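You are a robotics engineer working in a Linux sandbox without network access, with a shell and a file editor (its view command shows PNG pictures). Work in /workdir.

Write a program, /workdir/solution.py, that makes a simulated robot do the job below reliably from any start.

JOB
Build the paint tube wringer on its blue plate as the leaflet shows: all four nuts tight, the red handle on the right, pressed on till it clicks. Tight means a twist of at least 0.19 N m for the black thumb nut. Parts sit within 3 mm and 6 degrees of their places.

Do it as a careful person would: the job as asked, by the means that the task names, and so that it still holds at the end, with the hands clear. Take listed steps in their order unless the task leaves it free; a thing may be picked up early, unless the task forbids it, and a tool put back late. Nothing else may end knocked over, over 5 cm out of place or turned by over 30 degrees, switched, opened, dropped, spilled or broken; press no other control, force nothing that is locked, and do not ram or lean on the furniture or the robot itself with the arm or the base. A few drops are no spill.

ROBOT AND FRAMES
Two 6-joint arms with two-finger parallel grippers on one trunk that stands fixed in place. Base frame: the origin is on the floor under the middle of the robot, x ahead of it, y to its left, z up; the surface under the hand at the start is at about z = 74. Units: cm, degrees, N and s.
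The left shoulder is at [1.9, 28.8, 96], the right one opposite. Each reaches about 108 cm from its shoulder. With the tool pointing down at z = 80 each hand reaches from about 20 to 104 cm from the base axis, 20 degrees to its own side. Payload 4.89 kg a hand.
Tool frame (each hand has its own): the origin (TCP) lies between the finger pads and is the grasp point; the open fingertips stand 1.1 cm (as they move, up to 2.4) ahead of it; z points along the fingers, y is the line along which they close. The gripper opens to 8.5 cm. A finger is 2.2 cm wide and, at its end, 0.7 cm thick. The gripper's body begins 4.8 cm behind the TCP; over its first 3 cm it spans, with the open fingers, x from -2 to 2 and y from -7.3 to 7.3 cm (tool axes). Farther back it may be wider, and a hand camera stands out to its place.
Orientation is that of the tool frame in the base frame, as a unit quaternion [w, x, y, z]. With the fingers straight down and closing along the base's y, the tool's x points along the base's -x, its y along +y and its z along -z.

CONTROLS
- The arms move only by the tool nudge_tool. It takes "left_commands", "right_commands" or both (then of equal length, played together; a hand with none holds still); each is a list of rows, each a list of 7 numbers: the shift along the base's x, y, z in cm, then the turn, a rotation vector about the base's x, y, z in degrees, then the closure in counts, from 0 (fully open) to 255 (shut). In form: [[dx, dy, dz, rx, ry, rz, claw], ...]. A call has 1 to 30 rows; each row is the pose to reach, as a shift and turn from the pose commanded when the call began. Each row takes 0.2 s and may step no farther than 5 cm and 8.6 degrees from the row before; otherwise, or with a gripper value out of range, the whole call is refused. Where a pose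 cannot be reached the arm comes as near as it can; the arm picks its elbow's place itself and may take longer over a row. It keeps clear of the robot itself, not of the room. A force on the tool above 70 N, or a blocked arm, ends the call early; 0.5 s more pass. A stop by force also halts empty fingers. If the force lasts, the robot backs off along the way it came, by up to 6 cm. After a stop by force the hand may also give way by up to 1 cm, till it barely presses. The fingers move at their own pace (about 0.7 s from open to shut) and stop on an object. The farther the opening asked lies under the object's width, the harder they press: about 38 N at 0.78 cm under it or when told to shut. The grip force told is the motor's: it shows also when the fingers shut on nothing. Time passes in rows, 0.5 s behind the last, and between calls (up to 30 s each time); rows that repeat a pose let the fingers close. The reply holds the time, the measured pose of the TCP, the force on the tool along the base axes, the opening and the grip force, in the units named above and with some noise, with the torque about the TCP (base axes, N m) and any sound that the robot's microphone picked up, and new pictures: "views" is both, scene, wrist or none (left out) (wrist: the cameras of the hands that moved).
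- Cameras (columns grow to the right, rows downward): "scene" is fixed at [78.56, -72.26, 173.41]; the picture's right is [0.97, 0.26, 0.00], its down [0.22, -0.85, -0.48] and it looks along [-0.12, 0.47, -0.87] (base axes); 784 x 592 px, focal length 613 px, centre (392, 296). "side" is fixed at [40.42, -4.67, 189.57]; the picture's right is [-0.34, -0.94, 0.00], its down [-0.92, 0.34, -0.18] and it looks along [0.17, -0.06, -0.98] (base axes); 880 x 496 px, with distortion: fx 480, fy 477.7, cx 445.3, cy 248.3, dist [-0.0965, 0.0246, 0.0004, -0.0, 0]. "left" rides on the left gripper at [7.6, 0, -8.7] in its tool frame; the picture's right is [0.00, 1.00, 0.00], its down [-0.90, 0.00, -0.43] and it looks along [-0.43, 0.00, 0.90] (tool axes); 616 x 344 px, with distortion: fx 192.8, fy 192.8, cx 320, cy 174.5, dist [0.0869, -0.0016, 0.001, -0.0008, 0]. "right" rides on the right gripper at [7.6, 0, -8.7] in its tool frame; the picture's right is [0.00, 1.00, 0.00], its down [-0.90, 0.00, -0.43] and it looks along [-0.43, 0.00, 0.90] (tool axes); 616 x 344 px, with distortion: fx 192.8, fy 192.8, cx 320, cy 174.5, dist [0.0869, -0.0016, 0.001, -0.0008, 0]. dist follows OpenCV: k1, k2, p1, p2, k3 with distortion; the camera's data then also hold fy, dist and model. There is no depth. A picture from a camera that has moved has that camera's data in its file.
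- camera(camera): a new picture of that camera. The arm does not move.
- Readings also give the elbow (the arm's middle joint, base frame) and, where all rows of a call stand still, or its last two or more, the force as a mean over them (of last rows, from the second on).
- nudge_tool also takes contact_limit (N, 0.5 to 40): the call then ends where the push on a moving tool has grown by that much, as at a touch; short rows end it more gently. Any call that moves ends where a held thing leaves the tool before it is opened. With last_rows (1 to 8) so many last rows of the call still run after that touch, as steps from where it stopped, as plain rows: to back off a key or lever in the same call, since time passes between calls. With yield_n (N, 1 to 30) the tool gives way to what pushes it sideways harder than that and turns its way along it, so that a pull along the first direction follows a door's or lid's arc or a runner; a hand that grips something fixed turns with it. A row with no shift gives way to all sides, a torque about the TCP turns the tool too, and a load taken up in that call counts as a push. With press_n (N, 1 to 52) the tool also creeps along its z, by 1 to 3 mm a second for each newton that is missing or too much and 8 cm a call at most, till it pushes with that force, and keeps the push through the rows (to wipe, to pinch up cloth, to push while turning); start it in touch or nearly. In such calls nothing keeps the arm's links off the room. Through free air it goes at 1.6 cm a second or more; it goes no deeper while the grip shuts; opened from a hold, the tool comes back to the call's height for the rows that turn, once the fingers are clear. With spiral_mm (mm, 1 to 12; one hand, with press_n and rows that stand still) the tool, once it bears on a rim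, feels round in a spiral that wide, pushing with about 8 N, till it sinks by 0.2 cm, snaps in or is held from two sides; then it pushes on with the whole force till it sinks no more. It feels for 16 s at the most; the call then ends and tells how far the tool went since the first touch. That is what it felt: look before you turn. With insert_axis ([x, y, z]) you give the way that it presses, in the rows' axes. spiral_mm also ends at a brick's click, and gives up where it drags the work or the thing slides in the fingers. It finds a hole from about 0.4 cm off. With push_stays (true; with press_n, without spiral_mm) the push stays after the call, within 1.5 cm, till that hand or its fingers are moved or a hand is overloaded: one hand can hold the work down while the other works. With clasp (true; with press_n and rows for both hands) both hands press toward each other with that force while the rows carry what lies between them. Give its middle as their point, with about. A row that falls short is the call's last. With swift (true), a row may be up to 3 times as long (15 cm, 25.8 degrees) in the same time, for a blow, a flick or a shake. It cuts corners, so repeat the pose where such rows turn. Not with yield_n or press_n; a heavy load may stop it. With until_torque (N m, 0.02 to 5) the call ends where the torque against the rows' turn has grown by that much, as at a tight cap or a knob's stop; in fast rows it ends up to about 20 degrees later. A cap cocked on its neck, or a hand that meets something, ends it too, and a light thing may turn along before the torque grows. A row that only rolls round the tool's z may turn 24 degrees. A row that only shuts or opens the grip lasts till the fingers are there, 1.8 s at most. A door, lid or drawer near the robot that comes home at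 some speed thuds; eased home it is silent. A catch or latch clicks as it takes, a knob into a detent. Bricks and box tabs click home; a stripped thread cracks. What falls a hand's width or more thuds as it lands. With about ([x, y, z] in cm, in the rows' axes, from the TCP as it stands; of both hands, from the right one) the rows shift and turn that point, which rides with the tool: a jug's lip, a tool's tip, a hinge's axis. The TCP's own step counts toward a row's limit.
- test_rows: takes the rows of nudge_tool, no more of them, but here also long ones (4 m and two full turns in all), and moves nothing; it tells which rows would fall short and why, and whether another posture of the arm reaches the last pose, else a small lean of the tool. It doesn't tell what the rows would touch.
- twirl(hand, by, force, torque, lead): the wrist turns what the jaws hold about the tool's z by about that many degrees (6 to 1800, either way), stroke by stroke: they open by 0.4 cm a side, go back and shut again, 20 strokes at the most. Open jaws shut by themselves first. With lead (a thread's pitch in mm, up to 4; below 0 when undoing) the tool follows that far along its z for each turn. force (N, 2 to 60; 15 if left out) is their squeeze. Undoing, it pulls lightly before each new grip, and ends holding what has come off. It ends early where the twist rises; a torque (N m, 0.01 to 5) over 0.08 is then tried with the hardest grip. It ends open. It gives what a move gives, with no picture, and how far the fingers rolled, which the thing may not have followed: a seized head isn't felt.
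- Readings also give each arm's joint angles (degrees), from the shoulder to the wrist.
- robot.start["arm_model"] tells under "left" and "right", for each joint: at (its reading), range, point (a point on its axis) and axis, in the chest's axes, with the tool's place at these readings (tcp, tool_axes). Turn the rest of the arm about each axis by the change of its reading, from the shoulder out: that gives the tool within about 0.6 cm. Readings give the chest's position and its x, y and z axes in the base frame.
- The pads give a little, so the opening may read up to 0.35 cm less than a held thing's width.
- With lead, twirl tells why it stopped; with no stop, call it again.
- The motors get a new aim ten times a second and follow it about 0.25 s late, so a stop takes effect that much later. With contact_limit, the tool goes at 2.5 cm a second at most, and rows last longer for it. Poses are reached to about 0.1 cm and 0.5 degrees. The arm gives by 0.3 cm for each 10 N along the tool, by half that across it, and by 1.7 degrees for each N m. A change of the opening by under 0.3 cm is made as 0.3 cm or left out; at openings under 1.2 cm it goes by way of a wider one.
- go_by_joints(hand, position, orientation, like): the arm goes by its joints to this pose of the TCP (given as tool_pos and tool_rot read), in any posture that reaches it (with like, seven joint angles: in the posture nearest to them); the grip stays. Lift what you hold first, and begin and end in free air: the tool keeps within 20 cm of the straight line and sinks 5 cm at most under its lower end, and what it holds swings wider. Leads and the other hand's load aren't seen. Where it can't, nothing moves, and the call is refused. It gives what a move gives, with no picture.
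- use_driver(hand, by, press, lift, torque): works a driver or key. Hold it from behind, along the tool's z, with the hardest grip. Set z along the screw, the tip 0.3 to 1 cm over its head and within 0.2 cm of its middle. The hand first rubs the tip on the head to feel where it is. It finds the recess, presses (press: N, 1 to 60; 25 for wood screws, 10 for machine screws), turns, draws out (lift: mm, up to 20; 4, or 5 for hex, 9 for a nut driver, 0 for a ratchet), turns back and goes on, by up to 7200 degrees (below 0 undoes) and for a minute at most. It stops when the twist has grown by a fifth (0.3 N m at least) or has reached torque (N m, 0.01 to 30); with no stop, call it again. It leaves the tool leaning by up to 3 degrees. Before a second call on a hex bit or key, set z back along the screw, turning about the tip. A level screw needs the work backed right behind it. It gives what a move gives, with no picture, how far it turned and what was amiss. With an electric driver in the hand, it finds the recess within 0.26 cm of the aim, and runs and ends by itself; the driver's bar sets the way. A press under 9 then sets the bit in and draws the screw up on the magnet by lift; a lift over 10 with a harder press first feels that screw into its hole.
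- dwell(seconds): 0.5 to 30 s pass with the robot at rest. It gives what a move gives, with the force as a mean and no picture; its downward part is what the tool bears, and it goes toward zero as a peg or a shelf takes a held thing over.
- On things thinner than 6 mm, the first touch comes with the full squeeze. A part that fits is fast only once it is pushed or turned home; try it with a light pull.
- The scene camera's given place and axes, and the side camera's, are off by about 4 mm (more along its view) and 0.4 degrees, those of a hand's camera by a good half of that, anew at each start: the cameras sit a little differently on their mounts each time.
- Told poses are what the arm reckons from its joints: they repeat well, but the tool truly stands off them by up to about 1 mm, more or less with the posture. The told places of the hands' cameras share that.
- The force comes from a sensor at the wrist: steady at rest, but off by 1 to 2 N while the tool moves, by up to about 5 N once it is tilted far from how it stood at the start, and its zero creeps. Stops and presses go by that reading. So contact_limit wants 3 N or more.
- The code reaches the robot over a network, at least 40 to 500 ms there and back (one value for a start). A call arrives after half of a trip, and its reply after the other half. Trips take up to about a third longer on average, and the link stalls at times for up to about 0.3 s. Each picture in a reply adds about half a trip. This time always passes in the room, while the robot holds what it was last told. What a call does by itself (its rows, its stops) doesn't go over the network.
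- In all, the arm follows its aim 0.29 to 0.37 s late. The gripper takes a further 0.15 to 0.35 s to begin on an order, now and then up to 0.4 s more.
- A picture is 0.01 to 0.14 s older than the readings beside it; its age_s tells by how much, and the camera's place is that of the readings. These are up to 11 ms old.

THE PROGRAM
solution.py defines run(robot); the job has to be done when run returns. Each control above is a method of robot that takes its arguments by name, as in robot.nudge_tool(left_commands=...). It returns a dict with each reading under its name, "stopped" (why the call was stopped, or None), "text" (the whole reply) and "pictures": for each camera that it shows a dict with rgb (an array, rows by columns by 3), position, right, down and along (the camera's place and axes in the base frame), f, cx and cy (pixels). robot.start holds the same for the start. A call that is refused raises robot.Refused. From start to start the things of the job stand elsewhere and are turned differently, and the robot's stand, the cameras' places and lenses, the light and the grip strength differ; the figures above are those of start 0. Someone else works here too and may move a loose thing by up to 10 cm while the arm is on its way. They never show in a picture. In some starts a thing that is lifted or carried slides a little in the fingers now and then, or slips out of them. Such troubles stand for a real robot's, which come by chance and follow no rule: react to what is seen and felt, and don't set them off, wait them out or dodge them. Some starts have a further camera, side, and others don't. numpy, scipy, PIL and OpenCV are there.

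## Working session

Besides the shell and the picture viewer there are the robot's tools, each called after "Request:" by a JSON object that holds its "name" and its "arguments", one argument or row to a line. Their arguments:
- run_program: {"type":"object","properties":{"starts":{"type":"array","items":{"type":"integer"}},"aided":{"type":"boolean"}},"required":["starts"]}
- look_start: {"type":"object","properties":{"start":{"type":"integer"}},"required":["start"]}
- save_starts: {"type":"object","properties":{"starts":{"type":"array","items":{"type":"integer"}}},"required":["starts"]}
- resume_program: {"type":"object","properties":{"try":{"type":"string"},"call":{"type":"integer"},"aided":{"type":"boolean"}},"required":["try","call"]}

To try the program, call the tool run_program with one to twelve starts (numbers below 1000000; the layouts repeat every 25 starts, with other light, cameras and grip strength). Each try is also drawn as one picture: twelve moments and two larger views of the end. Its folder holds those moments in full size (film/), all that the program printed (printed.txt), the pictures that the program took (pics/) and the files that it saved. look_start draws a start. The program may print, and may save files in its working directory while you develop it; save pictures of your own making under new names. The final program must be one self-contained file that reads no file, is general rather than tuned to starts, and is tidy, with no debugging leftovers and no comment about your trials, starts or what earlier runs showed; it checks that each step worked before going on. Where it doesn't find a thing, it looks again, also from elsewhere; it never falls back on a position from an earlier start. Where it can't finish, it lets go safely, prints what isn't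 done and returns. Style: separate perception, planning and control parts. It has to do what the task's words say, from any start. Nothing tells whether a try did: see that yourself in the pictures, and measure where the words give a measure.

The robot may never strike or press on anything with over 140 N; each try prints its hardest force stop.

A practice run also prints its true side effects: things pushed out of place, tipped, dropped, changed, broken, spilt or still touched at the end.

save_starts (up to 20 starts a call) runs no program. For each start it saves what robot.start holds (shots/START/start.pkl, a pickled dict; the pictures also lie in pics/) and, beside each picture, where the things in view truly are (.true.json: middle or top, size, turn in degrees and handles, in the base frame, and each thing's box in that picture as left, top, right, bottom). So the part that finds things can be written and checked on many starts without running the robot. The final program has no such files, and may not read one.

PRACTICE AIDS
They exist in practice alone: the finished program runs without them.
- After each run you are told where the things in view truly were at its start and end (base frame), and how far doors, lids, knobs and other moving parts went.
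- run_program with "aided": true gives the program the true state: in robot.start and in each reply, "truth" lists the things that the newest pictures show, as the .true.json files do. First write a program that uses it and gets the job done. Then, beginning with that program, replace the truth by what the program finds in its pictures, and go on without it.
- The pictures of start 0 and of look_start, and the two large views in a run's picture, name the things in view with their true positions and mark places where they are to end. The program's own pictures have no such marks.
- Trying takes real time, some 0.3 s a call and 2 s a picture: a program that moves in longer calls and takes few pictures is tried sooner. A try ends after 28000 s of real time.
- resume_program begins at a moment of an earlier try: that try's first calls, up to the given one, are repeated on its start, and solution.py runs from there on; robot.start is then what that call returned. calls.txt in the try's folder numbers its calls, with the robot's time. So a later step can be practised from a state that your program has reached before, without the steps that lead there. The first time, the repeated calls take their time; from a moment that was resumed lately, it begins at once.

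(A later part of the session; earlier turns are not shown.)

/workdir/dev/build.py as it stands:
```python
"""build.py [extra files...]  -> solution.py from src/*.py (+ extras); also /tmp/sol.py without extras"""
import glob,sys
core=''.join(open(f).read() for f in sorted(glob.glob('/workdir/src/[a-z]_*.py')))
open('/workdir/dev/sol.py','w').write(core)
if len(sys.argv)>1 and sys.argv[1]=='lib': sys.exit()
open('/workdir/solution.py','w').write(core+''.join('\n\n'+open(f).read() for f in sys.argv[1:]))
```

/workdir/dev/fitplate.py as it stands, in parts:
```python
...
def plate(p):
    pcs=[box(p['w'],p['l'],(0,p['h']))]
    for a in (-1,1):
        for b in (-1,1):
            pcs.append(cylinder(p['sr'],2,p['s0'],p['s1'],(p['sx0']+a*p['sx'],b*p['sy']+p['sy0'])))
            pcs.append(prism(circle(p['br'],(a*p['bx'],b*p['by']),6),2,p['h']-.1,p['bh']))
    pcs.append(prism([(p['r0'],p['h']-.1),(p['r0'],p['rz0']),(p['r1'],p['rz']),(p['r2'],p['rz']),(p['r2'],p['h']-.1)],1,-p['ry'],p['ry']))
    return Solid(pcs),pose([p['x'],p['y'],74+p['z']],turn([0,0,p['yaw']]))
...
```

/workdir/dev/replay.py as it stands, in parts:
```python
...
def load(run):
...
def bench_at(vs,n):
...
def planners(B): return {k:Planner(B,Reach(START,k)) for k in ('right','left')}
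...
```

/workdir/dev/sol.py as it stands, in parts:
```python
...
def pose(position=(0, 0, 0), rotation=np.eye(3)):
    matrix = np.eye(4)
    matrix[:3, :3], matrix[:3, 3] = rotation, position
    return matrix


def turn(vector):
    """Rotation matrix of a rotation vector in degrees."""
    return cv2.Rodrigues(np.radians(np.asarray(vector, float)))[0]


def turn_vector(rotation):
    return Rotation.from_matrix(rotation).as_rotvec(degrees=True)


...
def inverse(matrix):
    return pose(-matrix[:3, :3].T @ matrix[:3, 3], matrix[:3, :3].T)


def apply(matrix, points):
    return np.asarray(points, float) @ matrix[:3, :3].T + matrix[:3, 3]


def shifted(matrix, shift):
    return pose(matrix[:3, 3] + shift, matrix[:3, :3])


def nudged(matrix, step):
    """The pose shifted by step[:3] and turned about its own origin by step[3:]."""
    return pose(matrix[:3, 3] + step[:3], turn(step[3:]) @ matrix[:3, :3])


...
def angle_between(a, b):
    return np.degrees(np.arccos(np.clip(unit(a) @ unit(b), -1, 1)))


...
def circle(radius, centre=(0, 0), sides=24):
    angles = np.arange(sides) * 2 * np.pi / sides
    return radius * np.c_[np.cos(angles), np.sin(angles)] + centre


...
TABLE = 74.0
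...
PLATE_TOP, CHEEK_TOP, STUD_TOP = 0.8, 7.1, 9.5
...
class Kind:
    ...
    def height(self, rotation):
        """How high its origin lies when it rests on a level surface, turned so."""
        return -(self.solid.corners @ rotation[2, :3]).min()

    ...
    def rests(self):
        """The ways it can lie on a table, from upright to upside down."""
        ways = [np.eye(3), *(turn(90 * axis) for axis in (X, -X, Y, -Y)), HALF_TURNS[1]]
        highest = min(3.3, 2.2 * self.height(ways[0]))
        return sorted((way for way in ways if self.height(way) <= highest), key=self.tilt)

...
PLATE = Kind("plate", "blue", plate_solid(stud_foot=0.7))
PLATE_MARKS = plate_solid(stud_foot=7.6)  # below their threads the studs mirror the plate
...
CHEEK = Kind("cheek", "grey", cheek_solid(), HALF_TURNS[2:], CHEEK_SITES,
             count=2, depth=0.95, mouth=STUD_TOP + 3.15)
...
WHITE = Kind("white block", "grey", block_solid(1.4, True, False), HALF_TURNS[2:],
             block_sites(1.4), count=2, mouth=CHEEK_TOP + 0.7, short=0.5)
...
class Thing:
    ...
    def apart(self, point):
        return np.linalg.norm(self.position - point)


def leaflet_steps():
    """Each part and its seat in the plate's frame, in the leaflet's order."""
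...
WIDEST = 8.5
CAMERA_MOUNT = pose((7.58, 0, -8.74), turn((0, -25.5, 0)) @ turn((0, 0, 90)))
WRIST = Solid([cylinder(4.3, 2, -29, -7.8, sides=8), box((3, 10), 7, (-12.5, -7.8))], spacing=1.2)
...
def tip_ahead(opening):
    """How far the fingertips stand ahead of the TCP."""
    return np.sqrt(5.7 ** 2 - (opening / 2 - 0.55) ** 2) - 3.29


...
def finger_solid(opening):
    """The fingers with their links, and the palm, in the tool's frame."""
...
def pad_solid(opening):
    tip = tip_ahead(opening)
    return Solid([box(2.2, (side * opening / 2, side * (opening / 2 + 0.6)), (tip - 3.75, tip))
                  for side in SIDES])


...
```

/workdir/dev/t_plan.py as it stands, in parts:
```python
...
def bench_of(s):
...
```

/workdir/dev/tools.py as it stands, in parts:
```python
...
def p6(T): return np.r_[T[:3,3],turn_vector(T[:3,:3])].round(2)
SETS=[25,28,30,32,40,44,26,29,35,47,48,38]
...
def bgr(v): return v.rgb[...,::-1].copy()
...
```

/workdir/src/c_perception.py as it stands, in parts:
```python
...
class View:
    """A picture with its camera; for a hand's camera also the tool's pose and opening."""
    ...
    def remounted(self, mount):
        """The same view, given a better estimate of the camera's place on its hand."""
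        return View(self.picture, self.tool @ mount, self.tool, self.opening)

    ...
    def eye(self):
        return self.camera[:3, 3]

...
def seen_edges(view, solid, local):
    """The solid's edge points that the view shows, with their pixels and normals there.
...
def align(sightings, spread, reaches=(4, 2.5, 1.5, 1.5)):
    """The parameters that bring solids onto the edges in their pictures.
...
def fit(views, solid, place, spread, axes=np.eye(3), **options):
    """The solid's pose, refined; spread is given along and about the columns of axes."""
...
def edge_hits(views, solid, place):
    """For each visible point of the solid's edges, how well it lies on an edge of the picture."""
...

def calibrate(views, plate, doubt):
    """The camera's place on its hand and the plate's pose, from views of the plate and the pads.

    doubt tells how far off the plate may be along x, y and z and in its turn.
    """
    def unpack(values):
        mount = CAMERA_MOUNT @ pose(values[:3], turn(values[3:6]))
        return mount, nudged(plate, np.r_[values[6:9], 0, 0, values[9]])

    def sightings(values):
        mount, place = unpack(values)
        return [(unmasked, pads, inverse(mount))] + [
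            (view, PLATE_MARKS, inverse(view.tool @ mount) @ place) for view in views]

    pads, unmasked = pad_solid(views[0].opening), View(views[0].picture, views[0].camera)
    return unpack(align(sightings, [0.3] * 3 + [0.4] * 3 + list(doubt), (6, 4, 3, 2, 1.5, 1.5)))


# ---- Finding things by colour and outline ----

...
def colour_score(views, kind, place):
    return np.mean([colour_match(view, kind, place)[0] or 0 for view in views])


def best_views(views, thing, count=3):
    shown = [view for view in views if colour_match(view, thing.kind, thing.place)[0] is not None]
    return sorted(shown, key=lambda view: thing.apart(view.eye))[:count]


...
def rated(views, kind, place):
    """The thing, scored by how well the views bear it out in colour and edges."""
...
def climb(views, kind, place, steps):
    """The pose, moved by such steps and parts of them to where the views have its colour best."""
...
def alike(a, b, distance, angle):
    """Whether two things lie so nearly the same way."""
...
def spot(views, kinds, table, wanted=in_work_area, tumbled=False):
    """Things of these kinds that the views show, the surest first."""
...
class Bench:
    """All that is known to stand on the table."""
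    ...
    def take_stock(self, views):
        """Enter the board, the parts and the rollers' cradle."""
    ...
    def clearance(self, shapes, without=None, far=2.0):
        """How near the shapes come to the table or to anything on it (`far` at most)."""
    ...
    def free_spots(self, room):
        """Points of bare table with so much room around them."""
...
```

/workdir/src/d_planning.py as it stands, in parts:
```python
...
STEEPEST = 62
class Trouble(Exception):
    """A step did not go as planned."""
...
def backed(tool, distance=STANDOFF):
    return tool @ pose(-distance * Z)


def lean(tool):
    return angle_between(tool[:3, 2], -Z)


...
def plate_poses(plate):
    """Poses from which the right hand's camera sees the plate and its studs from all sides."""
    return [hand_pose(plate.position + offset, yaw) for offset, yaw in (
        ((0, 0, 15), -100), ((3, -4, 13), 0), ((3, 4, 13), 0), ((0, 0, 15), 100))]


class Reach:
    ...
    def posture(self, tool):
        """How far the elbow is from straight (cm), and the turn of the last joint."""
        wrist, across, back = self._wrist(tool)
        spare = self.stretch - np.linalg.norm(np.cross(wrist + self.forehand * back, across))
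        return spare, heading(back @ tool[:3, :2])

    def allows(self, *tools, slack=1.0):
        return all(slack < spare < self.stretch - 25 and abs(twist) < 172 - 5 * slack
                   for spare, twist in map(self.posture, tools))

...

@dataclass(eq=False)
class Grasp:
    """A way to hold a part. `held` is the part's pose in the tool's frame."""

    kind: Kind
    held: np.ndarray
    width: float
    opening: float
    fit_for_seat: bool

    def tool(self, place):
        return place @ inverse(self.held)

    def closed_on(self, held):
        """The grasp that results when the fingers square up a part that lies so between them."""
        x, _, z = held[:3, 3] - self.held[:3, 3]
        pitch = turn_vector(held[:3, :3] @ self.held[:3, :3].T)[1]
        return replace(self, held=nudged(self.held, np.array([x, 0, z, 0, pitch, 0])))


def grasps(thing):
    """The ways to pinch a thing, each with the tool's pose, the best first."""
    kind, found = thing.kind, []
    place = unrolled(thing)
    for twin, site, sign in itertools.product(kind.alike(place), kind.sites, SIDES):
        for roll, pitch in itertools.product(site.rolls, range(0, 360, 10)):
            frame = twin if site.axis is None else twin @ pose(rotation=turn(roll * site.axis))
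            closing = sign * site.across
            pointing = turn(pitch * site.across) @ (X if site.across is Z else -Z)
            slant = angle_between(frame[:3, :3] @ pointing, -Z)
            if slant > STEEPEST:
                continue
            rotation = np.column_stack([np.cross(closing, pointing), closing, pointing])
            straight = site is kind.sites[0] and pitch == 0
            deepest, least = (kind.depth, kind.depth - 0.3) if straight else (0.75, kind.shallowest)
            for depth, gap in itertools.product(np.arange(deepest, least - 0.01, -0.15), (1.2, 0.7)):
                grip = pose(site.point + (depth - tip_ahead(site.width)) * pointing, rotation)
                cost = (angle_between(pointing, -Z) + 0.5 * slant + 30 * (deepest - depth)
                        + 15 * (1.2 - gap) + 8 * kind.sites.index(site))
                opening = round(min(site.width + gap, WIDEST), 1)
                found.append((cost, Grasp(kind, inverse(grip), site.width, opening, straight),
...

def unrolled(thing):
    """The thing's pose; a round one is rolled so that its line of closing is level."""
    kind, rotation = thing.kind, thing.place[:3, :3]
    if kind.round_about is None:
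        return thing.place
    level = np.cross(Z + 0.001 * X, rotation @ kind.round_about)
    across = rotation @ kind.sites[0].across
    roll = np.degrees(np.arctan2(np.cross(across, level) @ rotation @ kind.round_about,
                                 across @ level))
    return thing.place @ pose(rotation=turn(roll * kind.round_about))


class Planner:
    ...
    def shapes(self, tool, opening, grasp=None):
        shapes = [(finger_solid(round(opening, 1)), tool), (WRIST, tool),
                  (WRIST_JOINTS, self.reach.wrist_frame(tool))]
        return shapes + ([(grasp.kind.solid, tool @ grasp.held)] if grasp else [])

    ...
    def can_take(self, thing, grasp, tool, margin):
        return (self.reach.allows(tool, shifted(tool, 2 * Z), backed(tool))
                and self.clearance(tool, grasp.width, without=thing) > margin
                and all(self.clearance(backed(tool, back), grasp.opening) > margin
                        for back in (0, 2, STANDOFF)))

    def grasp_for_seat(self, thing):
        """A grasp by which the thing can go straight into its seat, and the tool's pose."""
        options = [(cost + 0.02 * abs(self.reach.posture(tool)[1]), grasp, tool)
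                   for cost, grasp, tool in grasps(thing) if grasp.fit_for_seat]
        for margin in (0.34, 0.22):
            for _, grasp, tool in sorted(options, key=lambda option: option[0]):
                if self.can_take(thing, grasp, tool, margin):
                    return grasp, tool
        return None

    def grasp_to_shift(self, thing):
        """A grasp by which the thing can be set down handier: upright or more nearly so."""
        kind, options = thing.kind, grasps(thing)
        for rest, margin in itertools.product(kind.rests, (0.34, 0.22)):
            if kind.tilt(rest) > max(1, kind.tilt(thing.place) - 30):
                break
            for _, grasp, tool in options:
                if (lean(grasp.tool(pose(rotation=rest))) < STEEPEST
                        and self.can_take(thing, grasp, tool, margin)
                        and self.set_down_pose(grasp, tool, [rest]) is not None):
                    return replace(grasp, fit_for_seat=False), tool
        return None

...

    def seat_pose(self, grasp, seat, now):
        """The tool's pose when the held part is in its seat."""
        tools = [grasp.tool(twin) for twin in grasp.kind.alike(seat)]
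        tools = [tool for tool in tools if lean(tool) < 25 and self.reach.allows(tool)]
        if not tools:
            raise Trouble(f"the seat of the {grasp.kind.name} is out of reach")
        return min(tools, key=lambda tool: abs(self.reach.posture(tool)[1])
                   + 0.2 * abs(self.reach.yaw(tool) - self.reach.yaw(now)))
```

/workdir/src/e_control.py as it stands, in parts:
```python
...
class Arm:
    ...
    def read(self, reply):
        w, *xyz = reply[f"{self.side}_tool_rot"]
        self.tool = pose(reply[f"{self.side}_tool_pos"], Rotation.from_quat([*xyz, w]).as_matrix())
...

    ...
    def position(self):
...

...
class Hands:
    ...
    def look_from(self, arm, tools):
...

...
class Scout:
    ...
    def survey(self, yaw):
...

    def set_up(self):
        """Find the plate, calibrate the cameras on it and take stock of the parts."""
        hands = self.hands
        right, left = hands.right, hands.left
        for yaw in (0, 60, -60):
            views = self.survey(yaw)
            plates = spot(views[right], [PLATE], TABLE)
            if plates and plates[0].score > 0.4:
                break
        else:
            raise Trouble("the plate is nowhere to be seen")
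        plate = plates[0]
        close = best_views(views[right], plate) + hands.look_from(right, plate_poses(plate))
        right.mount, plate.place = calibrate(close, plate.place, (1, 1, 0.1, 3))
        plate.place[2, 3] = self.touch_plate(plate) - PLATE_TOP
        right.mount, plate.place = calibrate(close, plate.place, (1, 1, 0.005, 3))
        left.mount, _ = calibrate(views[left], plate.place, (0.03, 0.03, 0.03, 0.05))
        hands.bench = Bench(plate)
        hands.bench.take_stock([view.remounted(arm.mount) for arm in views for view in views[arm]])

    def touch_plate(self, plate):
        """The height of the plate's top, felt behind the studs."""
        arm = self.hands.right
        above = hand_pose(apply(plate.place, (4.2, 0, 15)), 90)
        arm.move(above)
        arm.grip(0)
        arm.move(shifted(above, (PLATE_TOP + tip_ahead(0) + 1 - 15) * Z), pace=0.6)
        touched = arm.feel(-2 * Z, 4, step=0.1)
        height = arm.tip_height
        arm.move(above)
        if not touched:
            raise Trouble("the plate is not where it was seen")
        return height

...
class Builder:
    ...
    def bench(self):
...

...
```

View /tmp/o.png

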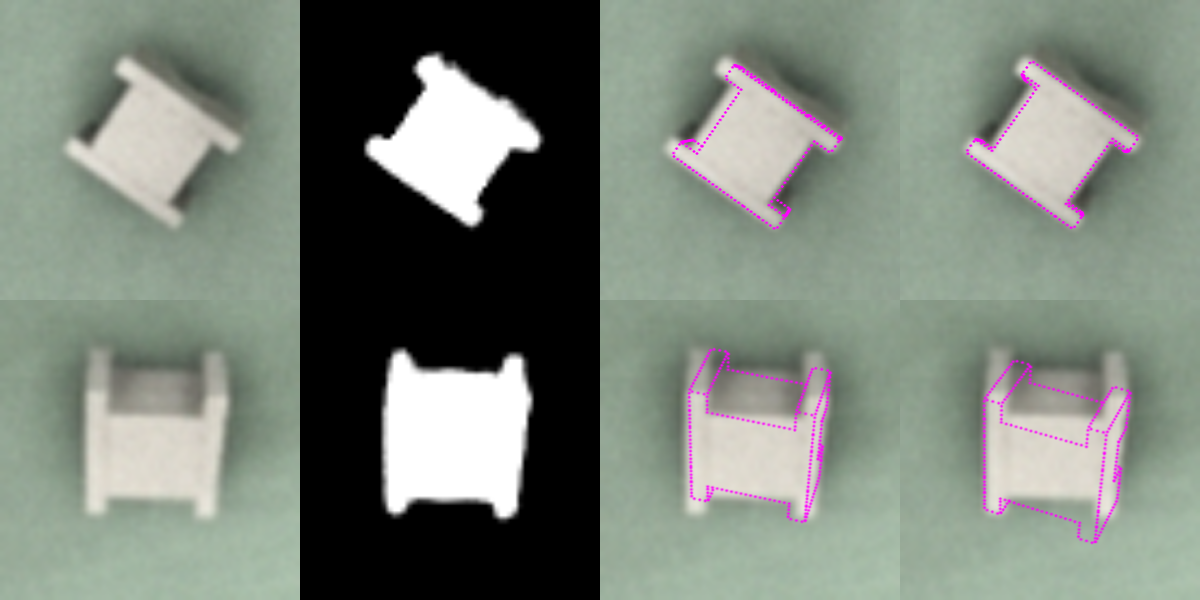

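```bash
cd /workdir && grep "calibrate\|touch_plate np" runs/008_start53/trace.txt | cut -c1-170; grep "locate white" runs/008_start53/trace.txt | head -4 | cut -c1-150; cat >> /tmp/d2.py <<'E'
for st in (T,):
    c=climb(V,WHITE,st,[.25,.25,.25,0,0,8]); print('climb',p6(c),colour_score(V,WHITE,c))
    for s0 in (st,c):
        f=fit(V,WHITE.solid,s0,[.3,.3,.3,0,0,8]); q=rated(V,WHITE,f); print('fit',p6(f),q.score,q.evidence)
    for v in V:
        f=fit([v],WHITE.solid,st,[.3,.3,.01,0,0,8]); q=rated([v],WHITE,f); print('single',p6(f),q.score,q.evidence, v.eye)
E
python /tmp/d2.py
```

```text
   = calibrate [[  7.68   0.2   -8.85 -19.96 -19.7   88.5 ], [ 82.5  -19.03  73.98  -0.    -0.    -0.02]] cpu0.2
   = touch_plate np.float64(74.78660667751727) cpu0.0
   = calibrate [[  7.68   0.2   -8.85 -19.96 -19.71  88.5 ], [ 82.5  -19.03  73.99  -0.    -0.    -0.02]] cpu0.2
   = calibrate [[  7.62  -0.06  -8.82 -20.32 -19.38  87.77], [ 82.49 -19.02  73.99  -0.    -0.    -0.  ]] cpu0.1
   = locate white block [  88.9    14.84   74.08   -5.5    23.69 -156.33] tilt17 sc0.72 ev122 TRUE-[ 0.2  -0.04  0.62] tilt 0 cpu3.7
   = locate white block [  82.92   -2.86   74.79   -0.      0.   -150.37] tilt0 sc0.83 ev221 TRUE-[-0.02  0.06 -0.09] tilt 0 cpu3.9
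   = locate white block [ 99.59  11.55  74.21  17.18 -18.34 -22.73] tilt25 sc0.70 ev117 TRUE-[-0.29  0.05  0.49] tilt 0 cpu3.8
   = locate white block [ 99.61  11.56  74.1  -19.11 -17.98 155.48] tilt19 sc0.69 ev119 TRUE-[-0.31  0.04  0.6 ] tilt 0 cpu3.8
[ 99.39  11.62  74.09  15.1   -0.02 -19.44] 0.703488488625988 111.16959117162983
0.4691230019125521 -4.025285412907689 0.6495254114794815 0.789573748504514
climb [ 99.24  11.54  74.31   0.     0.   -21.  ] 0.8046780356877967
fit [ 99.4   11.61  73.96  -0.     0.   -19.65] 0.6353380644419985 57.4541897650069
fit [ 99.4   11.61  73.95  -0.     0.   -19.67] 0.6389603454963044 59.43529541931147
single [ 99.44  11.39  74.75   0.     0.   -25.8 ] 0.5883823642261705 17.789222590103336 [96.763  5.509 91.803]
single [ 98.81  11.71  74.75   0.    -0.   -19.68] 0.9050488094404676 110.7611919489237 [88.348 15.081 88.654]
```

```bash
cd /workdir && cat > /tmp/d3.py <<'E'
import sys; sys.path.insert(0,'/workdir/dev')
from replay import *
vs=load('008_start53'); L=[v for v in vs if v.side=='left']; B=bench_at(vs,384)
S=L[:3]; W=[v for v in L if 'inspect' in v.tag]
T1=pose((89.1,14.8,74.7),turn(-159*Z)); T2=pose((99.3,11.6,74.7),turn(-21*Z))
base=[None]
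def cal(items,pads=True,reaches=(8,6,4,3,2,1.5,1.5)):
    v0=S[0]; un=View(v0.picture,v0.camera); P=pad_solid(v0.opening)
    def sg(x):
        m=CAMERA_MOUNT@pose(x[:3],turn(x[3:6]))
        return ([(un,P,inverse(m))] if pads else [])+[(v,s,inverse(v.tool@m)@T) for v,s,T in items]
    return align(sg,[.3]*3+[.4]*3,reaches)
w=[(v,WHITE.solid,T1 if v.tool[0,3]<92 else T2) for v in W[:6]]; p=[(v,PLATE_MARKS,B.plate.place) for v in S]
print('used',p6(inverse(CAMERA_MOUNT)@L[-1].mount))
print('pads only',cal([])); print('whites only',cal(w,False)); print('whites+pads',cal(w)); print('plate only',cal(p,False)); print('plate+pads',cal(p)); x=cal(w+p); print('all',x)
m=CAMERA_MOUNT@pose(x[:3],turn(x[3:6])); ims=[]
for mm in (L[-1].mount,m):
    v=View(S[1].picture,S[1].tool@mm); im=cv2.resize(bgr(v),None,fx=2,fy=2,interpolation=cv2.INTER_CUBIC)
    for s,T in ((PLATE_MARKS,B.plate.place),(pad_solid(S[1].opening),S[1].tool)):
        for q in seen_edges(v,s,inverse(v.camera)@T)[1]: cv2.circle(im,tuple(np.round(((q+.5)*2-.5)*16).astype(int)),10,(255,0,255),-1,cv2.LINE_AA,4)
    ims.append(im[100:600])
cv2.imwrite('/tmp/o.png',np.vstack(ims))
E
python /tmp/d3.py
```

```text
used [-0.06  0.   -0.09  0.15  0.72 -0.48]
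pads only [ 0.103 -0.012 -0.123 -0.01   0.189  0.062]
whites only [ 0.214  0.258  0.61  -0.207 -0.12   0.199]
whites+pads [ 0.212  0.236  0.61  -0.279 -0.108  0.228]
plate only [ 0.231  0.399  0.858 -0.067 -0.071  0.212]
plate+pads [-0.255  0.097  0.354 -0.547  0.722  0.21 ]
all [ 0.126  0.275  0.706 -0.194  0.129  0.152]
```

View /tmp/o.png

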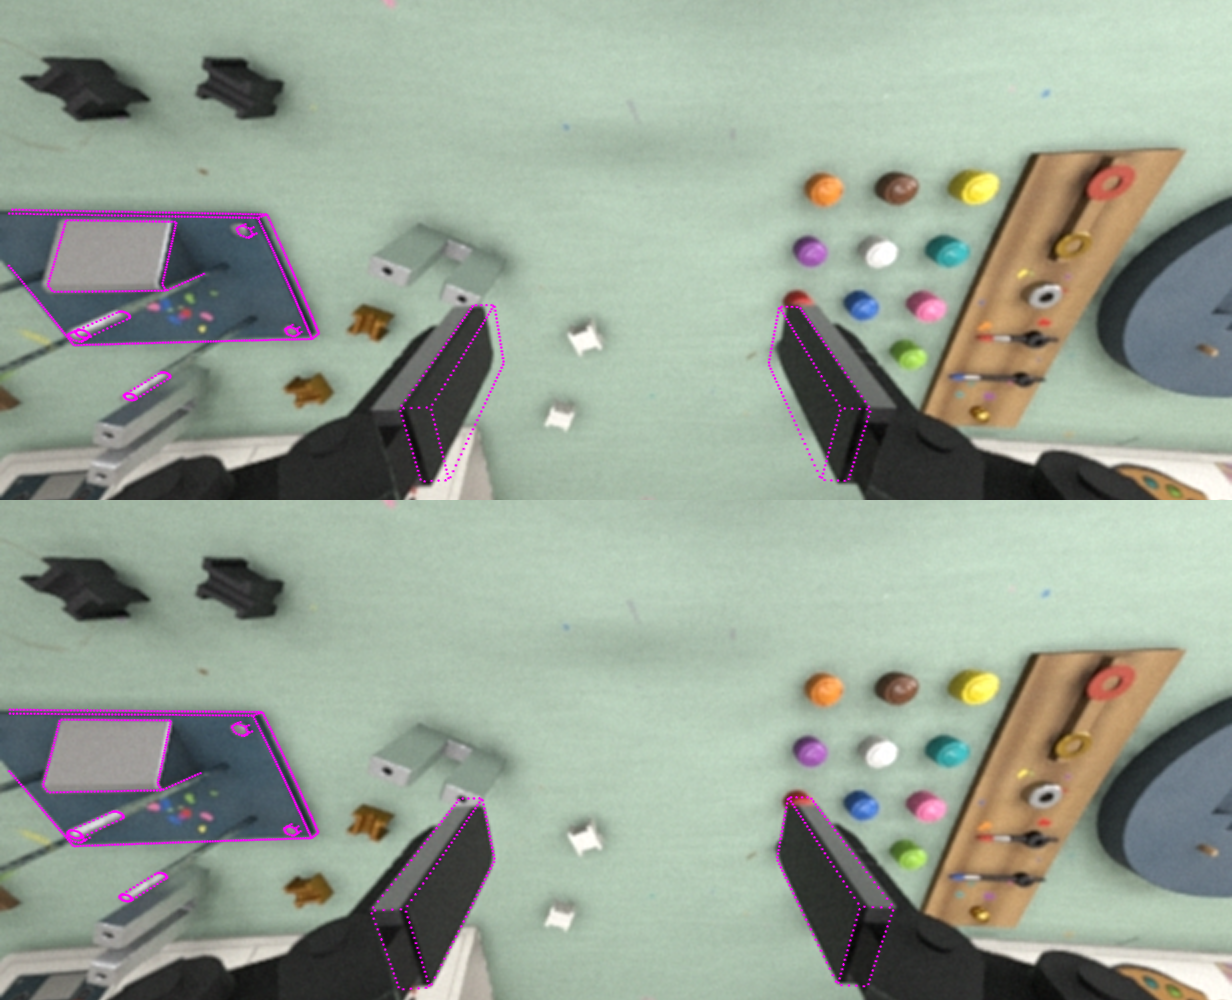

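```bash
cd /workdir && python - <<'E'
p='src/c_perception.py'; s=open(p).read()
old=s[s.index('def calibrate(views, plate, doubt):'):s.index('# ---- Finding things by colour and outline ----')]
new='''def pads_alone(views):
    """A view of the open fingers, with the changing table behind them averaged away."""
    rgb = np.mean([view.rgb for view in views], axis=0).astype(np.uint8)
    return View({**views[0].picture, "rgb": rgb}, np.eye(4)), pad_solid(views[0].opening)


def rough_mount(views):
    """The camera's place on its hand, from the finger pads alone."""
    view, pads = pads_alone(views)
    offsets = itertools.product((-0.3, 0, 0.3), (-0.3, 0, 0.3), (-1.2, -0.6, 0, 0.6, 1.2))
    places = [fit([view], pads, inverse(CAMERA_MOUNT @ pose(offset)), [0.3, 0.3, 0.5, 0, 0, 0])
              for offset in offsets]
    return inverse(max(places, key=lambda place: edge_hits([view], pads, place).mean()))


def calibrate(views, mount, plate, doubt):
    """The camera's place on its hand and the plate's pose, refined on the plate and the pads.

    doubt tells how far off the plate may be along x, y and z and in its turn.
    """
    def unpack(values):
        return (mount @ pose(values[:3], turn(values[3:6])),
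                nudged(plate, np.r_[values[6:9], 0, 0, values[9]]))

    def sightings(values):
        camera, place = unpack(values)
        return [(*pads, inverse(camera))] + [
            (view, PLATE_MARKS, inverse(view.tool @ camera) @ place) for view in views]

    pads = pads_alone(views)
    return unpack(align(sightings, [0.2] * 3 + [0.4] * 3 + list(doubt), (4, 3, 2, 1.5, 1.5)))


'''
s=s.replace(old,new); open(p,'w').write(s)
E
python dev/build.py lib; cat > /tmp/d4.py <<'E'
import sys; sys.path.insert(0,'/workdir/dev')
from replay import *
def rel(m): return p6(inverse(CAMERA_MOUNT)@m)
def go(name,R,L,close):
    t=time.time(); r0,l0=rough_mount(R),rough_mount(L); t=time.time()-t
    P=spot([v.remounted(r0) for v in R],[PLATE],74)[0]
    m,P.place=calibrate(best_views(R,P)+close,r0,shifted(P.place,(0,0,74-P.position[2])),(1,1,.01,3))
    ml,_=calibrate(L,l0,P.place,(.03,.03,.03,.05))
    h=lambda V,m:(edge_hits([pads_alone(V)[0]],pads_alone(V)[1],inverse(m)).mean(),edge_hits([v.remounted(m) for v in V],PLATE_MARKS,P.place).mean())
    print(name,'R',rel(r0)[:3],rel(m),'%.2f %.2f'%h(R+close,m),'L',rel(l0)[:3],rel(ml),'%.2f %.2f'%h(L,ml),'t%.1f'%t)
for s in SETS:
    vs,_=survey(s); go(s,[v for v in vs if v.side=='right' and v.tag=='survey'],[v for v in vs if v.side=='left'],[v for v in vs if v.tag=='plate'])
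for r in ('008_start0','008_start51','008_start53'):
    vs=[v.remounted(CAMERA_MOUNT) for v in load(r)[:13]]; go(r[-2:],vs[3:9],vs[:3],vs[9:13])
E
python /tmp/d4.py
cat > /tmp/d1.py <<'E'
import sys; sys.path.insert(0,'/workdir/dev')
from replay import *
vs=load('008_start51'); B=bench_at(vs,65); x=min((t for t in B.loose if t.kind is CHEEK),key=lambda t:t.apart((78,12,75)))
P=planners(B)['left']
for c,g,t in grasps(x):
    if lean(g.tool(np.eye(4)))<STEEPEST and abs(tip_ahead(g.width)-g.held[2,3]+0)<9 and g.opening>8.4 and lean(t)<45 and P.reach.allows(t):
        d=tip_ahead(g.width)-apply(g.held,(0,0,1.6))[2]
        if abs(d+.3)<.01: print(round(lean(t)),round(d,2),[round(B.clearance([s],x),2) for s in P.shapes(t,g.width)],[round(B.clearance([s]),2) for s in P.shapes(t,g.opening)])
E
python /tmp/d1.py
```

```text
25 R [0.29 0.05 0.52] [ 0.28  0.06  0.49  0.08  0.06 -0.17] 0.59 0.79 L [-0.09  0.02  0.1 ] [-0.1   0.    0.1  -0.05  0.05  0.02] 0.62 0.65 t0.7
28 R [-0.03  0.26  0.31] [-0.05  0.24  0.28  0.02  0.13 -0.02] 0.63 0.80 L [ 0.22  0.16 -0.1 ] [ 0.21  0.15 -0.09 -0.02  0.   -0.05] 0.57 0.67 t0.7
30 R [ 0.1   0.11 -0.23] [ 0.05  0.09 -0.25 -0.01  0.25 -0.1 ] 0.63 0.81 L [-0.08  0.15 -0.02] [-0.05  0.18 -0.02  0.21 -0.15 -0.12] 0.60 0.72 t0.7
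32 R [ 0.06 -0.15  0.12] [ 0.07 -0.19  0.12 -0.1  -0.08 -0.21] 0.67 0.81 L [ 0.03 -0.01 -0.02] [ 0.04 -0.07  0.   -0.38 -0.09 -0.13] 0.64 0.70 t0.6
40 R [0.06 0.07 0.03] [0.07 0.09 0.02 0.16 0.02 0.18] 0.59 0.72 L [ 0.03 -0.03  0.38] [ 0.01 -0.02  0.37  0.19  0.17  0.04] 0.61 0.64 t0.8
44 R [ 0.25 -0.25 -0.12] [ 0.24 -0.29 -0.13  0.    0.15  0.29] 0.58 0.76 L [ 0.03  0.03 -0.25] [ 0.03  0.06 -0.26  0.19 -0.03  0.01] 0.58 0.67 t0.6
26 R [0.12 0.17 0.31] [ 0.11  0.12  0.32 -0.14  0.19  0.43] 0.58 0.74 L [0.21 0.31 0.29] [ 0.29  0.31  0.29  0.03 -0.31  0.14] 0.58 0.68 t0.6
29 R [0.03 0.35 0.01] [ 0.03  0.34 -0.02  0.07  0.09  0.21] 0.59 0.78 L [0.05 0.15 0.09] [0.05 0.19 0.08 0.29 0.03 0.07] 0.59 0.66 t0.6
35 R [-0.11  0.25  0.25] [-0.1   0.17  0.24 -0.29 -0.13 -0.23] 0.62 0.76 L [0.03 0.26 0.24] [ 0.05  0.22  0.25 -0.14 -0.12 -0.21] 0.65 0.76 t0.8
47 R [ 0.19  0.13 -0.31] [ 0.22  0.12 -0.28 -0.02 -0.09 -0.09] 0.55 0.77 L [ 0.15  0.15 -0.21] [ 0.2   0.13 -0.2  -0.06 -0.26 -0.11] 0.56 0.67 t0.6
48 R [-0.22  0.23 -0.22] [-0.2   0.17 -0.24 -0.09 -0.14 -0.21] 0.57 0.76 L [-0.14  0.2   0.24] [-0.13  0.22  0.23  0.11 -0.03  0.06] 0.68 0.70 t0.6
38 R [0.28 0.08 0.27] [ 0.24  0.09  0.2   0.13  0.16 -0.08] 0.54 0.72 L [0.21 0.26 0.48] [0.2  0.3  0.46 0.24 0.16 0.23] 0.59 0.71 t0.7
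t0 R [-0.21 -0.08  0.4 ] [-0.16 -0.14  0.38 -0.16 -0.26 -0.03] 0.64 0.81 L [-0.07 -0.16  0.13] [-0.09 -0.18  0.13 -0.02  0.05 -0.2 ] 0.69 0.75 t0.6
51 R [ 0.1  -0.02 -0.38] [ 0.07 -0.12 -0.31 -0.24  0.14  0.03] 0.49 0.80 L [-0.37 -0.08  0.26] [-0.37 -0.08  0.26  0.03  0.01 -0.07] 0.60 0.65 t0.7
53 R [ 0.22 -0.07 -0.12] [ 0.2  -0.04 -0.15  0.21  0.14  0.12] 0.65 0.82 L [0.13 0.35 0.7 ] [ 0.12  0.32  0.72 -0.17  0.11  0.2 ] 0.64 0.65 t0.7
```

```bash
cd /workdir && cat > /tmp/d1.py <<'E'
import sys; sys.path.insert(0,'/workdir/dev')
from replay import *
vs=load('008_start51'); B=bench_at(vs,65); x=min((t for t in B.loose if t.kind is CHEEK),key=lambda t:t.apart((78,12,75)))
for side,P in planners(B).items():
  for c,g,t in grasps(x):
    if lean(g.tool(np.eye(4)))<STEEPEST:
        d=tip_ahead(g.width)-apply(g.held,(0,0,1.6))[2]
        if abs(d+.3)<.01 and g.opening>8.4: print(side,round(lean(t)),round(d,2),np.round(P.reach.posture(t)),[float(round(B.clearance([s],x),2)) for s in P.shapes(t,g.width)],[float(round(B.clearance([s]),2)) for s in P.shapes(t,g.opening)],t[:3,2].round(1),t[:3,0].round(1))
E
python /tmp/d1.py | sort -u
```

```text
left 30 -0.3 [ -1. -24.] [0.76, 2.0, 2.0] [0.45, 2.0, 2.0] [-0.4  0.4 -0.9] [-0.6  0.6  0.5]
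left 30 -0.3 [ -1. 156.] [0.76, 1.57, 2.0] [0.45, 1.57, 2.0] [-0.4  0.4 -0.9] [ 0.6 -0.6 -0.5]
left 40 -0.3 [ -5. -21.] [0.57, 2.0, 2.0] [0.45, 2.0, 2.0] [-0.5  0.5 -0.8] [-0.5  0.5  0.6]
left 40 -0.3 [ -5. 159.] [0.57, -1.86, 2.0] [0.45, -1.86, 2.0] [-0.5  0.5 -0.8] [ 0.5 -0.5 -0.6]
left 50 -0.3 [ -9. -17.] [0.4, -0.83, -5.16] [0.45, -0.83, -5.16] [-0.5  0.5 -0.6] [-0.5  0.5  0.8]
left 50 -0.3 [ -9. 163.] [0.4, -5.22, -5.16] [0.45, -5.22, -5.16] [-0.5  0.5 -0.6] [ 0.5 -0.5 -0.8]
left 60 -0.3 [-13. -13.] [0.25, -9.34, -12.03] [0.42, -9.34, -12.03] [-0.6  0.6 -0.5] [-0.4  0.4  0.9]
left 60 -0.3 [-13. 167.] [0.25, -9.34, -12.03] [0.42, -9.34, -12.03] [-0.6  0.6 -0.5] [ 0.4 -0.4 -0.9]
right 30 -0.3 [ -1. -62.] [0.76, 2.0, 2.0] [0.45, 2.0, 2.0] [-0.4  0.4 -0.9] [-0.6  0.6  0.5]
right 30 -0.3 [ -1. 118.] [0.76, 1.57, 2.0] [0.45, 1.57, 2.0] [-0.4  0.4 -0.9] [ 0.6 -0.6 -0.5]
right 40 -0.3 [ -3. -56.] [0.57, 2.0, 2.0] [0.45, 2.0, 2.0] [-0.5  0.5 -0.8] [-0.5  0.5  0.6]
right 40 -0.3 [ -3. 124.] [0.57, -1.86, 2.0] [0.45, -1.86, 2.0] [-0.5  0.5 -0.8] [ 0.5 -0.5 -0.6]
right 50 -0.3 [ -4. -49.] [0.4, -0.83, -3.94] [0.45, -0.83, -3.94] [-0.5  0.5 -0.6] [-0.5  0.5  0.8]
right 50 -0.3 [ -4. 131.] [0.4, -5.22, -3.94] [0.45, -5.22, -3.94] [-0.5  0.5 -0.6] [ 0.5 -0.5 -0.8]
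right 60 -0.3 [ -7. -41.] [0.25, -9.34, -11.96] [0.42, -9.34, -11.96] [-0.6  0.6 -0.5] [-0.4  0.4  0.9]
right 60 -0.3 [ -7. 139.] [0.25, -9.34, -11.96] [0.42, -9.34, -11.96] [-0.6  0.6 -0.5] [ 0.4 -0.4 -0.9]
```

```bash
cd /workdir && python - <<'E'
p='src/d_planning.py'; s=open(p).read()
old=s[s.index('    def grasp_to_shift(self, thing):'):s.index('    def seat_pose(self')]
new='''    def grasps_toward(self, thing, rest, margin):
        """The grasps by which the thing can be taken, and then laid down in a way of resting."""
        for _, grasp, tool in grasps(thing):
            if (lean(grasp.tool(pose(rotation=rest))) < STEEPEST
                    and self.can_take(thing, grasp, tool, margin)):
                yield grasp, tool

    def can_right(self, thing):
        """Whether the thing stands upright or can be brought nearer to that in one go."""
        kind, tilt = thing.kind, thing.kind.tilt(thing.place)
        return tilt < 1 or any(next(self.grasps_toward(thing, rest, 0.4), None)
                               for rest in kind.rests if kind.tilt(rest) < tilt - 30)

    def grasp_to_shift(self, thing):
        """A grasp by which the thing can be set down handier, as nearly upright as can be."""
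        kind = thing.kind
        for rest, margin in itertools.product(kind.rests, (0.34, 0.22)):
            if kind.tilt(rest) > kind.tilt(thing.place) + 45:
                break
            for grasp, tool in itertools.islice(self.grasps_toward(thing, rest, margin), 0, 60, 3):
                if self.set_down_pose(grasp, tool, [rest]) is not None:
                    return replace(grasp, fit_for_seat=False), tool
        return None

    def handy_spots(self, kind, now):
        """Some bare spots of the table, near to the plate and to the hand."""
        plate = self.bench.plate.position
        spots = self.bench.free_spots(kind.solid.radius + 4.5)
        spots = spots[(spots[:, 0] < plate[0] + 2) & (np.linalg.norm(spots - plate, axis=1) < 35)]
        ways = np.linalg.norm(spots - now[:3, 3], axis=1) + 2 * np.linalg.norm(spots - plate, axis=1)
        apart = []
        for point in spots[np.argsort(ways)]:
            if len(apart) < 8 and all(np.linalg.norm(point - other) > 5 for other in apart):
                apart.append(point)
        return apart

    def set_down_pose(self, grasp, now, rests):
        """A tool pose that lays the held part on bare table, so that work on it can go on."""
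        kind = grasp.kind
        for rest, point in itertools.product(rests, self.handy_spots(kind, now)):
            tools = [grasp.tool(pose(point + kind.height(rest) * Z, turn(yaw * Z) @ rest))
                     for yaw in range(0, 360, 30)]
            for tool in sorted(tools, key=lambda tool: abs(self.reach.yaw(tool) - self.reach.yaw(now))):
                if (lean(tool) < STEEPEST
                        and self.reach.allows(tool, shifted(tool, 3 * Z), backed(tool), slack=3)
                        and self.clearance(tool, grasp.width) > 0.15
                        and self.clearance(shifted(tool, 3 * Z), WIDEST, grasp) > 1
                        and self.can_right(Thing(kind, tool @ grasp.held))):
                    return tool
        return None

'''
s=s.replace(old,new); open(p,'w').write(s)
p='src/e_control.py'; s=open(p).read()
old=s[s.index('        for yaw in (0, 60, -60):'):s.index('    def touch_plate(self')]
new='''        for yaw in (0, 60, -60):
            views = self.survey(yaw)
            for arm in views:
                arm.mount = rough_mount(views[arm])
            plates = spot([view.remounted(right.mount) for view in views[right]], [PLATE], TABLE)
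            if plates and plates[0].score > 0.4:
                break
        else:
            raise Trouble("the plate is nowhere to be seen")
        plate = plates[0]
        close = best_views(views[right], plate) + hands.look_from(right, plate_poses(plate))
        right.mount, plate.place = calibrate(close, right.mount, plate.place, (1, 1, 0.1, 3))
        plate.place[2, 3] = self.touch_plate(plate) - PLATE_TOP
        right.mount, plate.place = calibrate(close, right.mount, plate.place, (1, 1, 0.005, 3))
        left.mount, _ = calibrate(views[left], left.mount, plate.place, (0.03, 0.03, 0.03, 0.05))
        hands.bench = Bench(plate)
        hands.bench.take_stock([view.remounted(arm.mount) for arm in views for view in views[arm]])

'''
s=s.replace(old,new); open(p,'w').write(s)
E
python dev/build.py lib
cat > dev/t_tumble.py <<'E'
import sys; sys.path.insert(0,'/workdir/dev')
from replay import *
from t_plan import bench_of
from collections import Counter
rng=np.random.default_rng(int(sys.argv[1])); res={}
for trial in range(int(sys.argv[2])):
    B,_=bench_of([28,47,30,48][trial%4]); PL=planners(B); steps=leaflet_steps(); k=rng.integers(len(steps))
    if len(sys.argv)>3: k=rng.choice([i for i,s in enumerate(steps) if sys.argv[3] in s[0].name])
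    for kind,seat in steps[:k+1]:
        x=[t for t in B.loose if t.kind is kind][0]; B.loose.remove(x); B.fixed.append(Thing(kind,B.plate.place@pose(seat)))
    B.fixed.pop(); rest=kind.rests[rng.integers(len(kind.rests))]
    for _ in range(200):
        u=rng.random()*.8; p=(1-u)*x.position+u*B.plate.position+rng.normal(size=3)*3; p[2]=B.level+kind.height(rest)
        T=pose(p,turn(rng.random()*360*Z)@rest)
        if B.clearance([(kind.solid,shifted(T,.2*Z))])>.25: break
    x=Thing(kind,T); B.loose.append(x); t0=time.time(); log=[]; tilt0=round(kind.tilt(T))
    for n in range(6):
        if PL['right'].grasp_for_seat(x): log.append('ok'); break
        for side in sorted(PL,key=lambda s:x.apart(PL[s].reach.pivot)):
            g=PL[side].grasp_to_shift(x)
            if g: break
        if not g: log.append('FAIL near=%.1f'%B.clearance([(kind.solid,shifted(x.place,.01*Z))],x,far=9) ); break
        B.loose.remove(x); D=PL[side].set_down_pose(g[0],g[1],kind.rests); x=Thing(kind,D@g[0].held); B.loose.append(x); log.append('%s%d(%d,%d)'%(side[0],round(kind.tilt(x.place)),round(lean(g[1])),round(lean(D))))
    dt=time.time()-t0; res.setdefault((kind.name,tilt0),[]).append(len(log)-1 if log[-1]=='ok' else -1)
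    if log[-1]!='ok' or dt>6: print(kind.name,tilt0,p6(T),log,'t%.1f'%dt)
for k in sorted(res): print(k,dict(Counter(res[k])))
E
(python dev/t_tumble.py 1 80 > /tmp/a.txt 2>&1 & python dev/t_tumble.py 2 80 > /tmp/b.txt 2>&1; wait; cat /tmp/a.txt /tmp/b.txt)
```

```text
Still running in the background as job /tmp/bash_jobs.1000/cc849f665c7e (pid 3660).
```

```bash
cat /tmp/a.txt /tmp/b.txt; ps aux | grep t_tumble | head
```

```text
agent     3689  0.0  0.0   4320  2592 ?        S    21:00   0:00 grep t_tumble
```

```bash
kill -- -$(cat /tmp/bash_jobs.1000/cc849f665c7e/pid); cd /workdir; export OMP_NUM_THREADS=1 OPENBLAS_NUM_THREADS=1; (timeout 120 python -u dev/t_tumble.py 1 30 > /tmp/a.txt 2>&1 & timeout 120 python -u dev/t_tumble.py 2 30 > /tmp/b.txt 2>&1; wait; cat /tmp/a.txt /tmp/b.txt)
```

```text
white block 90 [ 89.94  -7.6   75.4   68.35  69.88 -68.35] ['r90(20,20)', 'r90(30,60)', 'l0(60,30)', 'ok'] t11.6
thumb nut 90 [ 71.69 -24.14  75.16  95.87  47.24 -95.87] ['r0(50,40)', 'ok'] t8.1
bronze block 90 [  80.98   -8.23   75.2   -35.19  106.23 -106.23] ['r90(0,0)', 'r90(30,30)', 'r90(30,30)', 'r90(30,30)', 'r90(30,30)', 'r90(30,30)'] t26.3
silver roller 0 [ 82.84 -29.65  75.15 -63.4   72.85  63.4 ] ['FAIL near=-0.8'] t32.7
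thumb nut 90 [  74.34  -28.68   75.16   13.05 -120.77 -120.77] ['r90(20,20)', 'r0(50,40)', 'ok'] t15.1
thumb nut 90 [  84.24  -42.62   75.16   22.78 -114.98 -114.98] ['FAIL near=0.2'] t20.0
silver roller 0 [ 72.56 -25.55  75.15   0.     0.    91.42] ['FAIL near=0.2'] t46.1
```

```bash
cd /workdir && python - <<'E'
p='src/d_planning.py'; s=open(p).read()
old=s[s.index('@dataclass(eq=False)\nclass Grasp:'):s.index('def unrolled(thing):')]
new='''@dataclass(eq=False)
class Grasp:
    """A way to hold a part. `held` is the part's pose in the tool's frame."""

    kind: Kind
    held: np.ndarray
    width: float
    fit_for_seat: bool
    spare: float  # how much farther the fingers may reach over the part
    gap: float = 0.7  # how much wider than the part they come

    @property
    def opening(self):
        return round(min(self.width + self.gap, WIDEST), 1)

    def tool(self, place):
        return place @ inverse(self.held)

    def firmer(self, tool):
        """Deeper and wider forms of the grasp with their tool poses, down to the grasp itself."""
        for deeper, gap in itertools.product(np.linspace(self.spare, 0, 1 + round(self.spare / 0.15)),
                                             (1.2, self.gap)):
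            yield (replace(self, held=shifted(self.held, -deeper * Z), gap=gap),
                   backed(tool, -deeper))

    def can_lay(self, rest):
        """Whether the hand keeps off the table when it lays the part down in this way."""
        tool = self.tool(pose(self.kind.height(rest) * Z, rest))
        return lean(tool) < STEEPEST and all(apply(tool, solid.corners)[:, 2].min() > 0.1
                                             for solid in (finger_solid(round(self.width, 1)), WRIST))

    def closed_on(self, held):
        """The grasp that results when the fingers square up a part that lies so between them."""
        x, _, z = held[:3, 3] - self.held[:3, 3]
        pitch = turn_vector(held[:3, :3] @ self.held[:3, :3].T)[1]
        return replace(self, held=nudged(self.held, np.array([x, 0, z, 0, pitch, 0])))


def grasps(thing):
    """The ways to pinch a thing with the very fingertips, each with its cost and tool pose."""
    kind, found = thing.kind, []
    for twin, site in itertools.product(kind.alike(unrolled(thing)), kind.sites):
        for roll, pitch in itertools.product(site.rolls, range(0, 360, 5)):
            frame = twin if site.axis is None else twin @ pose(rotation=turn(roll * site.axis))
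            pointing = turn(pitch * site.across) @ (X if site.across is Z else -Z)
            slant = angle_between(frame[:3, :3] @ pointing, -Z)
            if slant > STEEPEST:
                continue
            straight = site is kind.sites[0] and pitch == 0
            deepest, least = (kind.depth, kind.depth - 0.3) if straight else (0.75, kind.shallowest)
            cost = angle_between(pointing, -Z) + 0.7 * slant + 8 * kind.sites.index(site)
            for closing in (site.across, -site.across):
                grip = pose(site.point + (least - tip_ahead(site.width)) * pointing,
                            np.column_stack([np.cross(closing, pointing), closing, pointing]))
                found.append((cost, Grasp(kind, inverse(grip), site.width, straight, deepest - least),
                              frame @ grip))
    return found


'''
s=s.replace(old,new)
old=s[s.index('    def grasp_for_seat(self, thing):'):s.index('    def handy_spots(self')]
new='''    def ways_to_take(self, thing, suits, margins=(0.34, 0.22)):
        """The grasps that suit and are clear of other things, with their tool poses, best first."""
        options = [(cost + 0.02 * abs(self.reach.posture(tool)[1]), grasp, tool)
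                   for cost, grasp, tool in grasps(thing) if suits(grasp)]
        options.sort(key=lambda option: option[0])
        for margin, (_, least, tool) in itertools.product(margins, options):
            if self.can_take(thing, least, tool, margin):
                yield next(way for way in least.firmer(tool)
                           if suits(way[0]) and self.can_take(thing, *way, margin - 1e-6))

    def grasp_for_seat(self, thing):
        """A grasp by which the thing can go straight into its seat, and the tool's pose."""
        return next(self.ways_to_take(thing, lambda grasp: grasp.fit_for_seat), None)

    def grasp_to_shift(self, thing):
        """A grasp by which the thing can be set down handier, as nearly upright as can be."""
        kind = thing.kind
        for rest in kind.rests:
            if kind.tilt(rest) < kind.tilt(thing.place) + 45:
                ways = self.ways_to_take(thing, lambda grasp: grasp.can_lay(rest))
                for grasp, tool in itertools.islice(ways, 6):
                    if self.set_down_pose(grasp, tool, [rest]) is not None:
                        return replace(grasp, fit_for_seat=False), tool
        return None

    def can_right(self, thing):
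        """Whether the thing stands upright or can be brought nearer to that in one go."""
        kind, tilt = thing.kind, thing.kind.tilt(thing.place)
        better = [rest for rest in kind.rests if kind.tilt(rest) < tilt - 30]
        return not better or any(self.ways_to_take(
            thing, lambda grasp: any(map(grasp.can_lay, better)), margins=[0.4]))

'''
s=s.replace(old,new)
s=s.replace('''        for rest, point in itertools.product(rests, self.handy_spots(kind, now)):''','''        for rest, point in itertools.product(filter(grasp.can_lay, rests), self.handy_spots(kind, now)):''')
s=s.replace('''                if (lean(tool) < STEEPEST
                        and self.reach.allows(tool, shifted(tool, 3 * Z), backed(tool), slack=3)''','''                if (self.reach.allows(tool, shifted(tool, 3 * Z), backed(tool), slack=3)''')
open(p,'w').write(s)
E
python dev/build.py lib; export OMP_NUM_THREADS=1 OPENBLAS_NUM_THREADS=1; (timeout 280 python -u dev/t_tumble.py 1 60 > /tmp/a.txt 2>&1 & timeout 280 python -u dev/t_tumble.py 2 60 > /tmp/b.txt 2>&1; wait; cat /tmp/a.txt /tmp/b.txt)
```

```text
silver roller 0 [ 82.84 -29.65  75.15 -63.4   72.85  63.4 ] ['FAIL near=-0.8'] t6.3
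thumb nut 90 [  84.24  -42.62   75.16   22.78 -114.98 -114.98] ['FAIL near=0.2'] t3.7
silver roller 0 [ 72.56 -25.55  75.15   0.     0.    91.42] ['FAIL near=0.2'] t9.0
```

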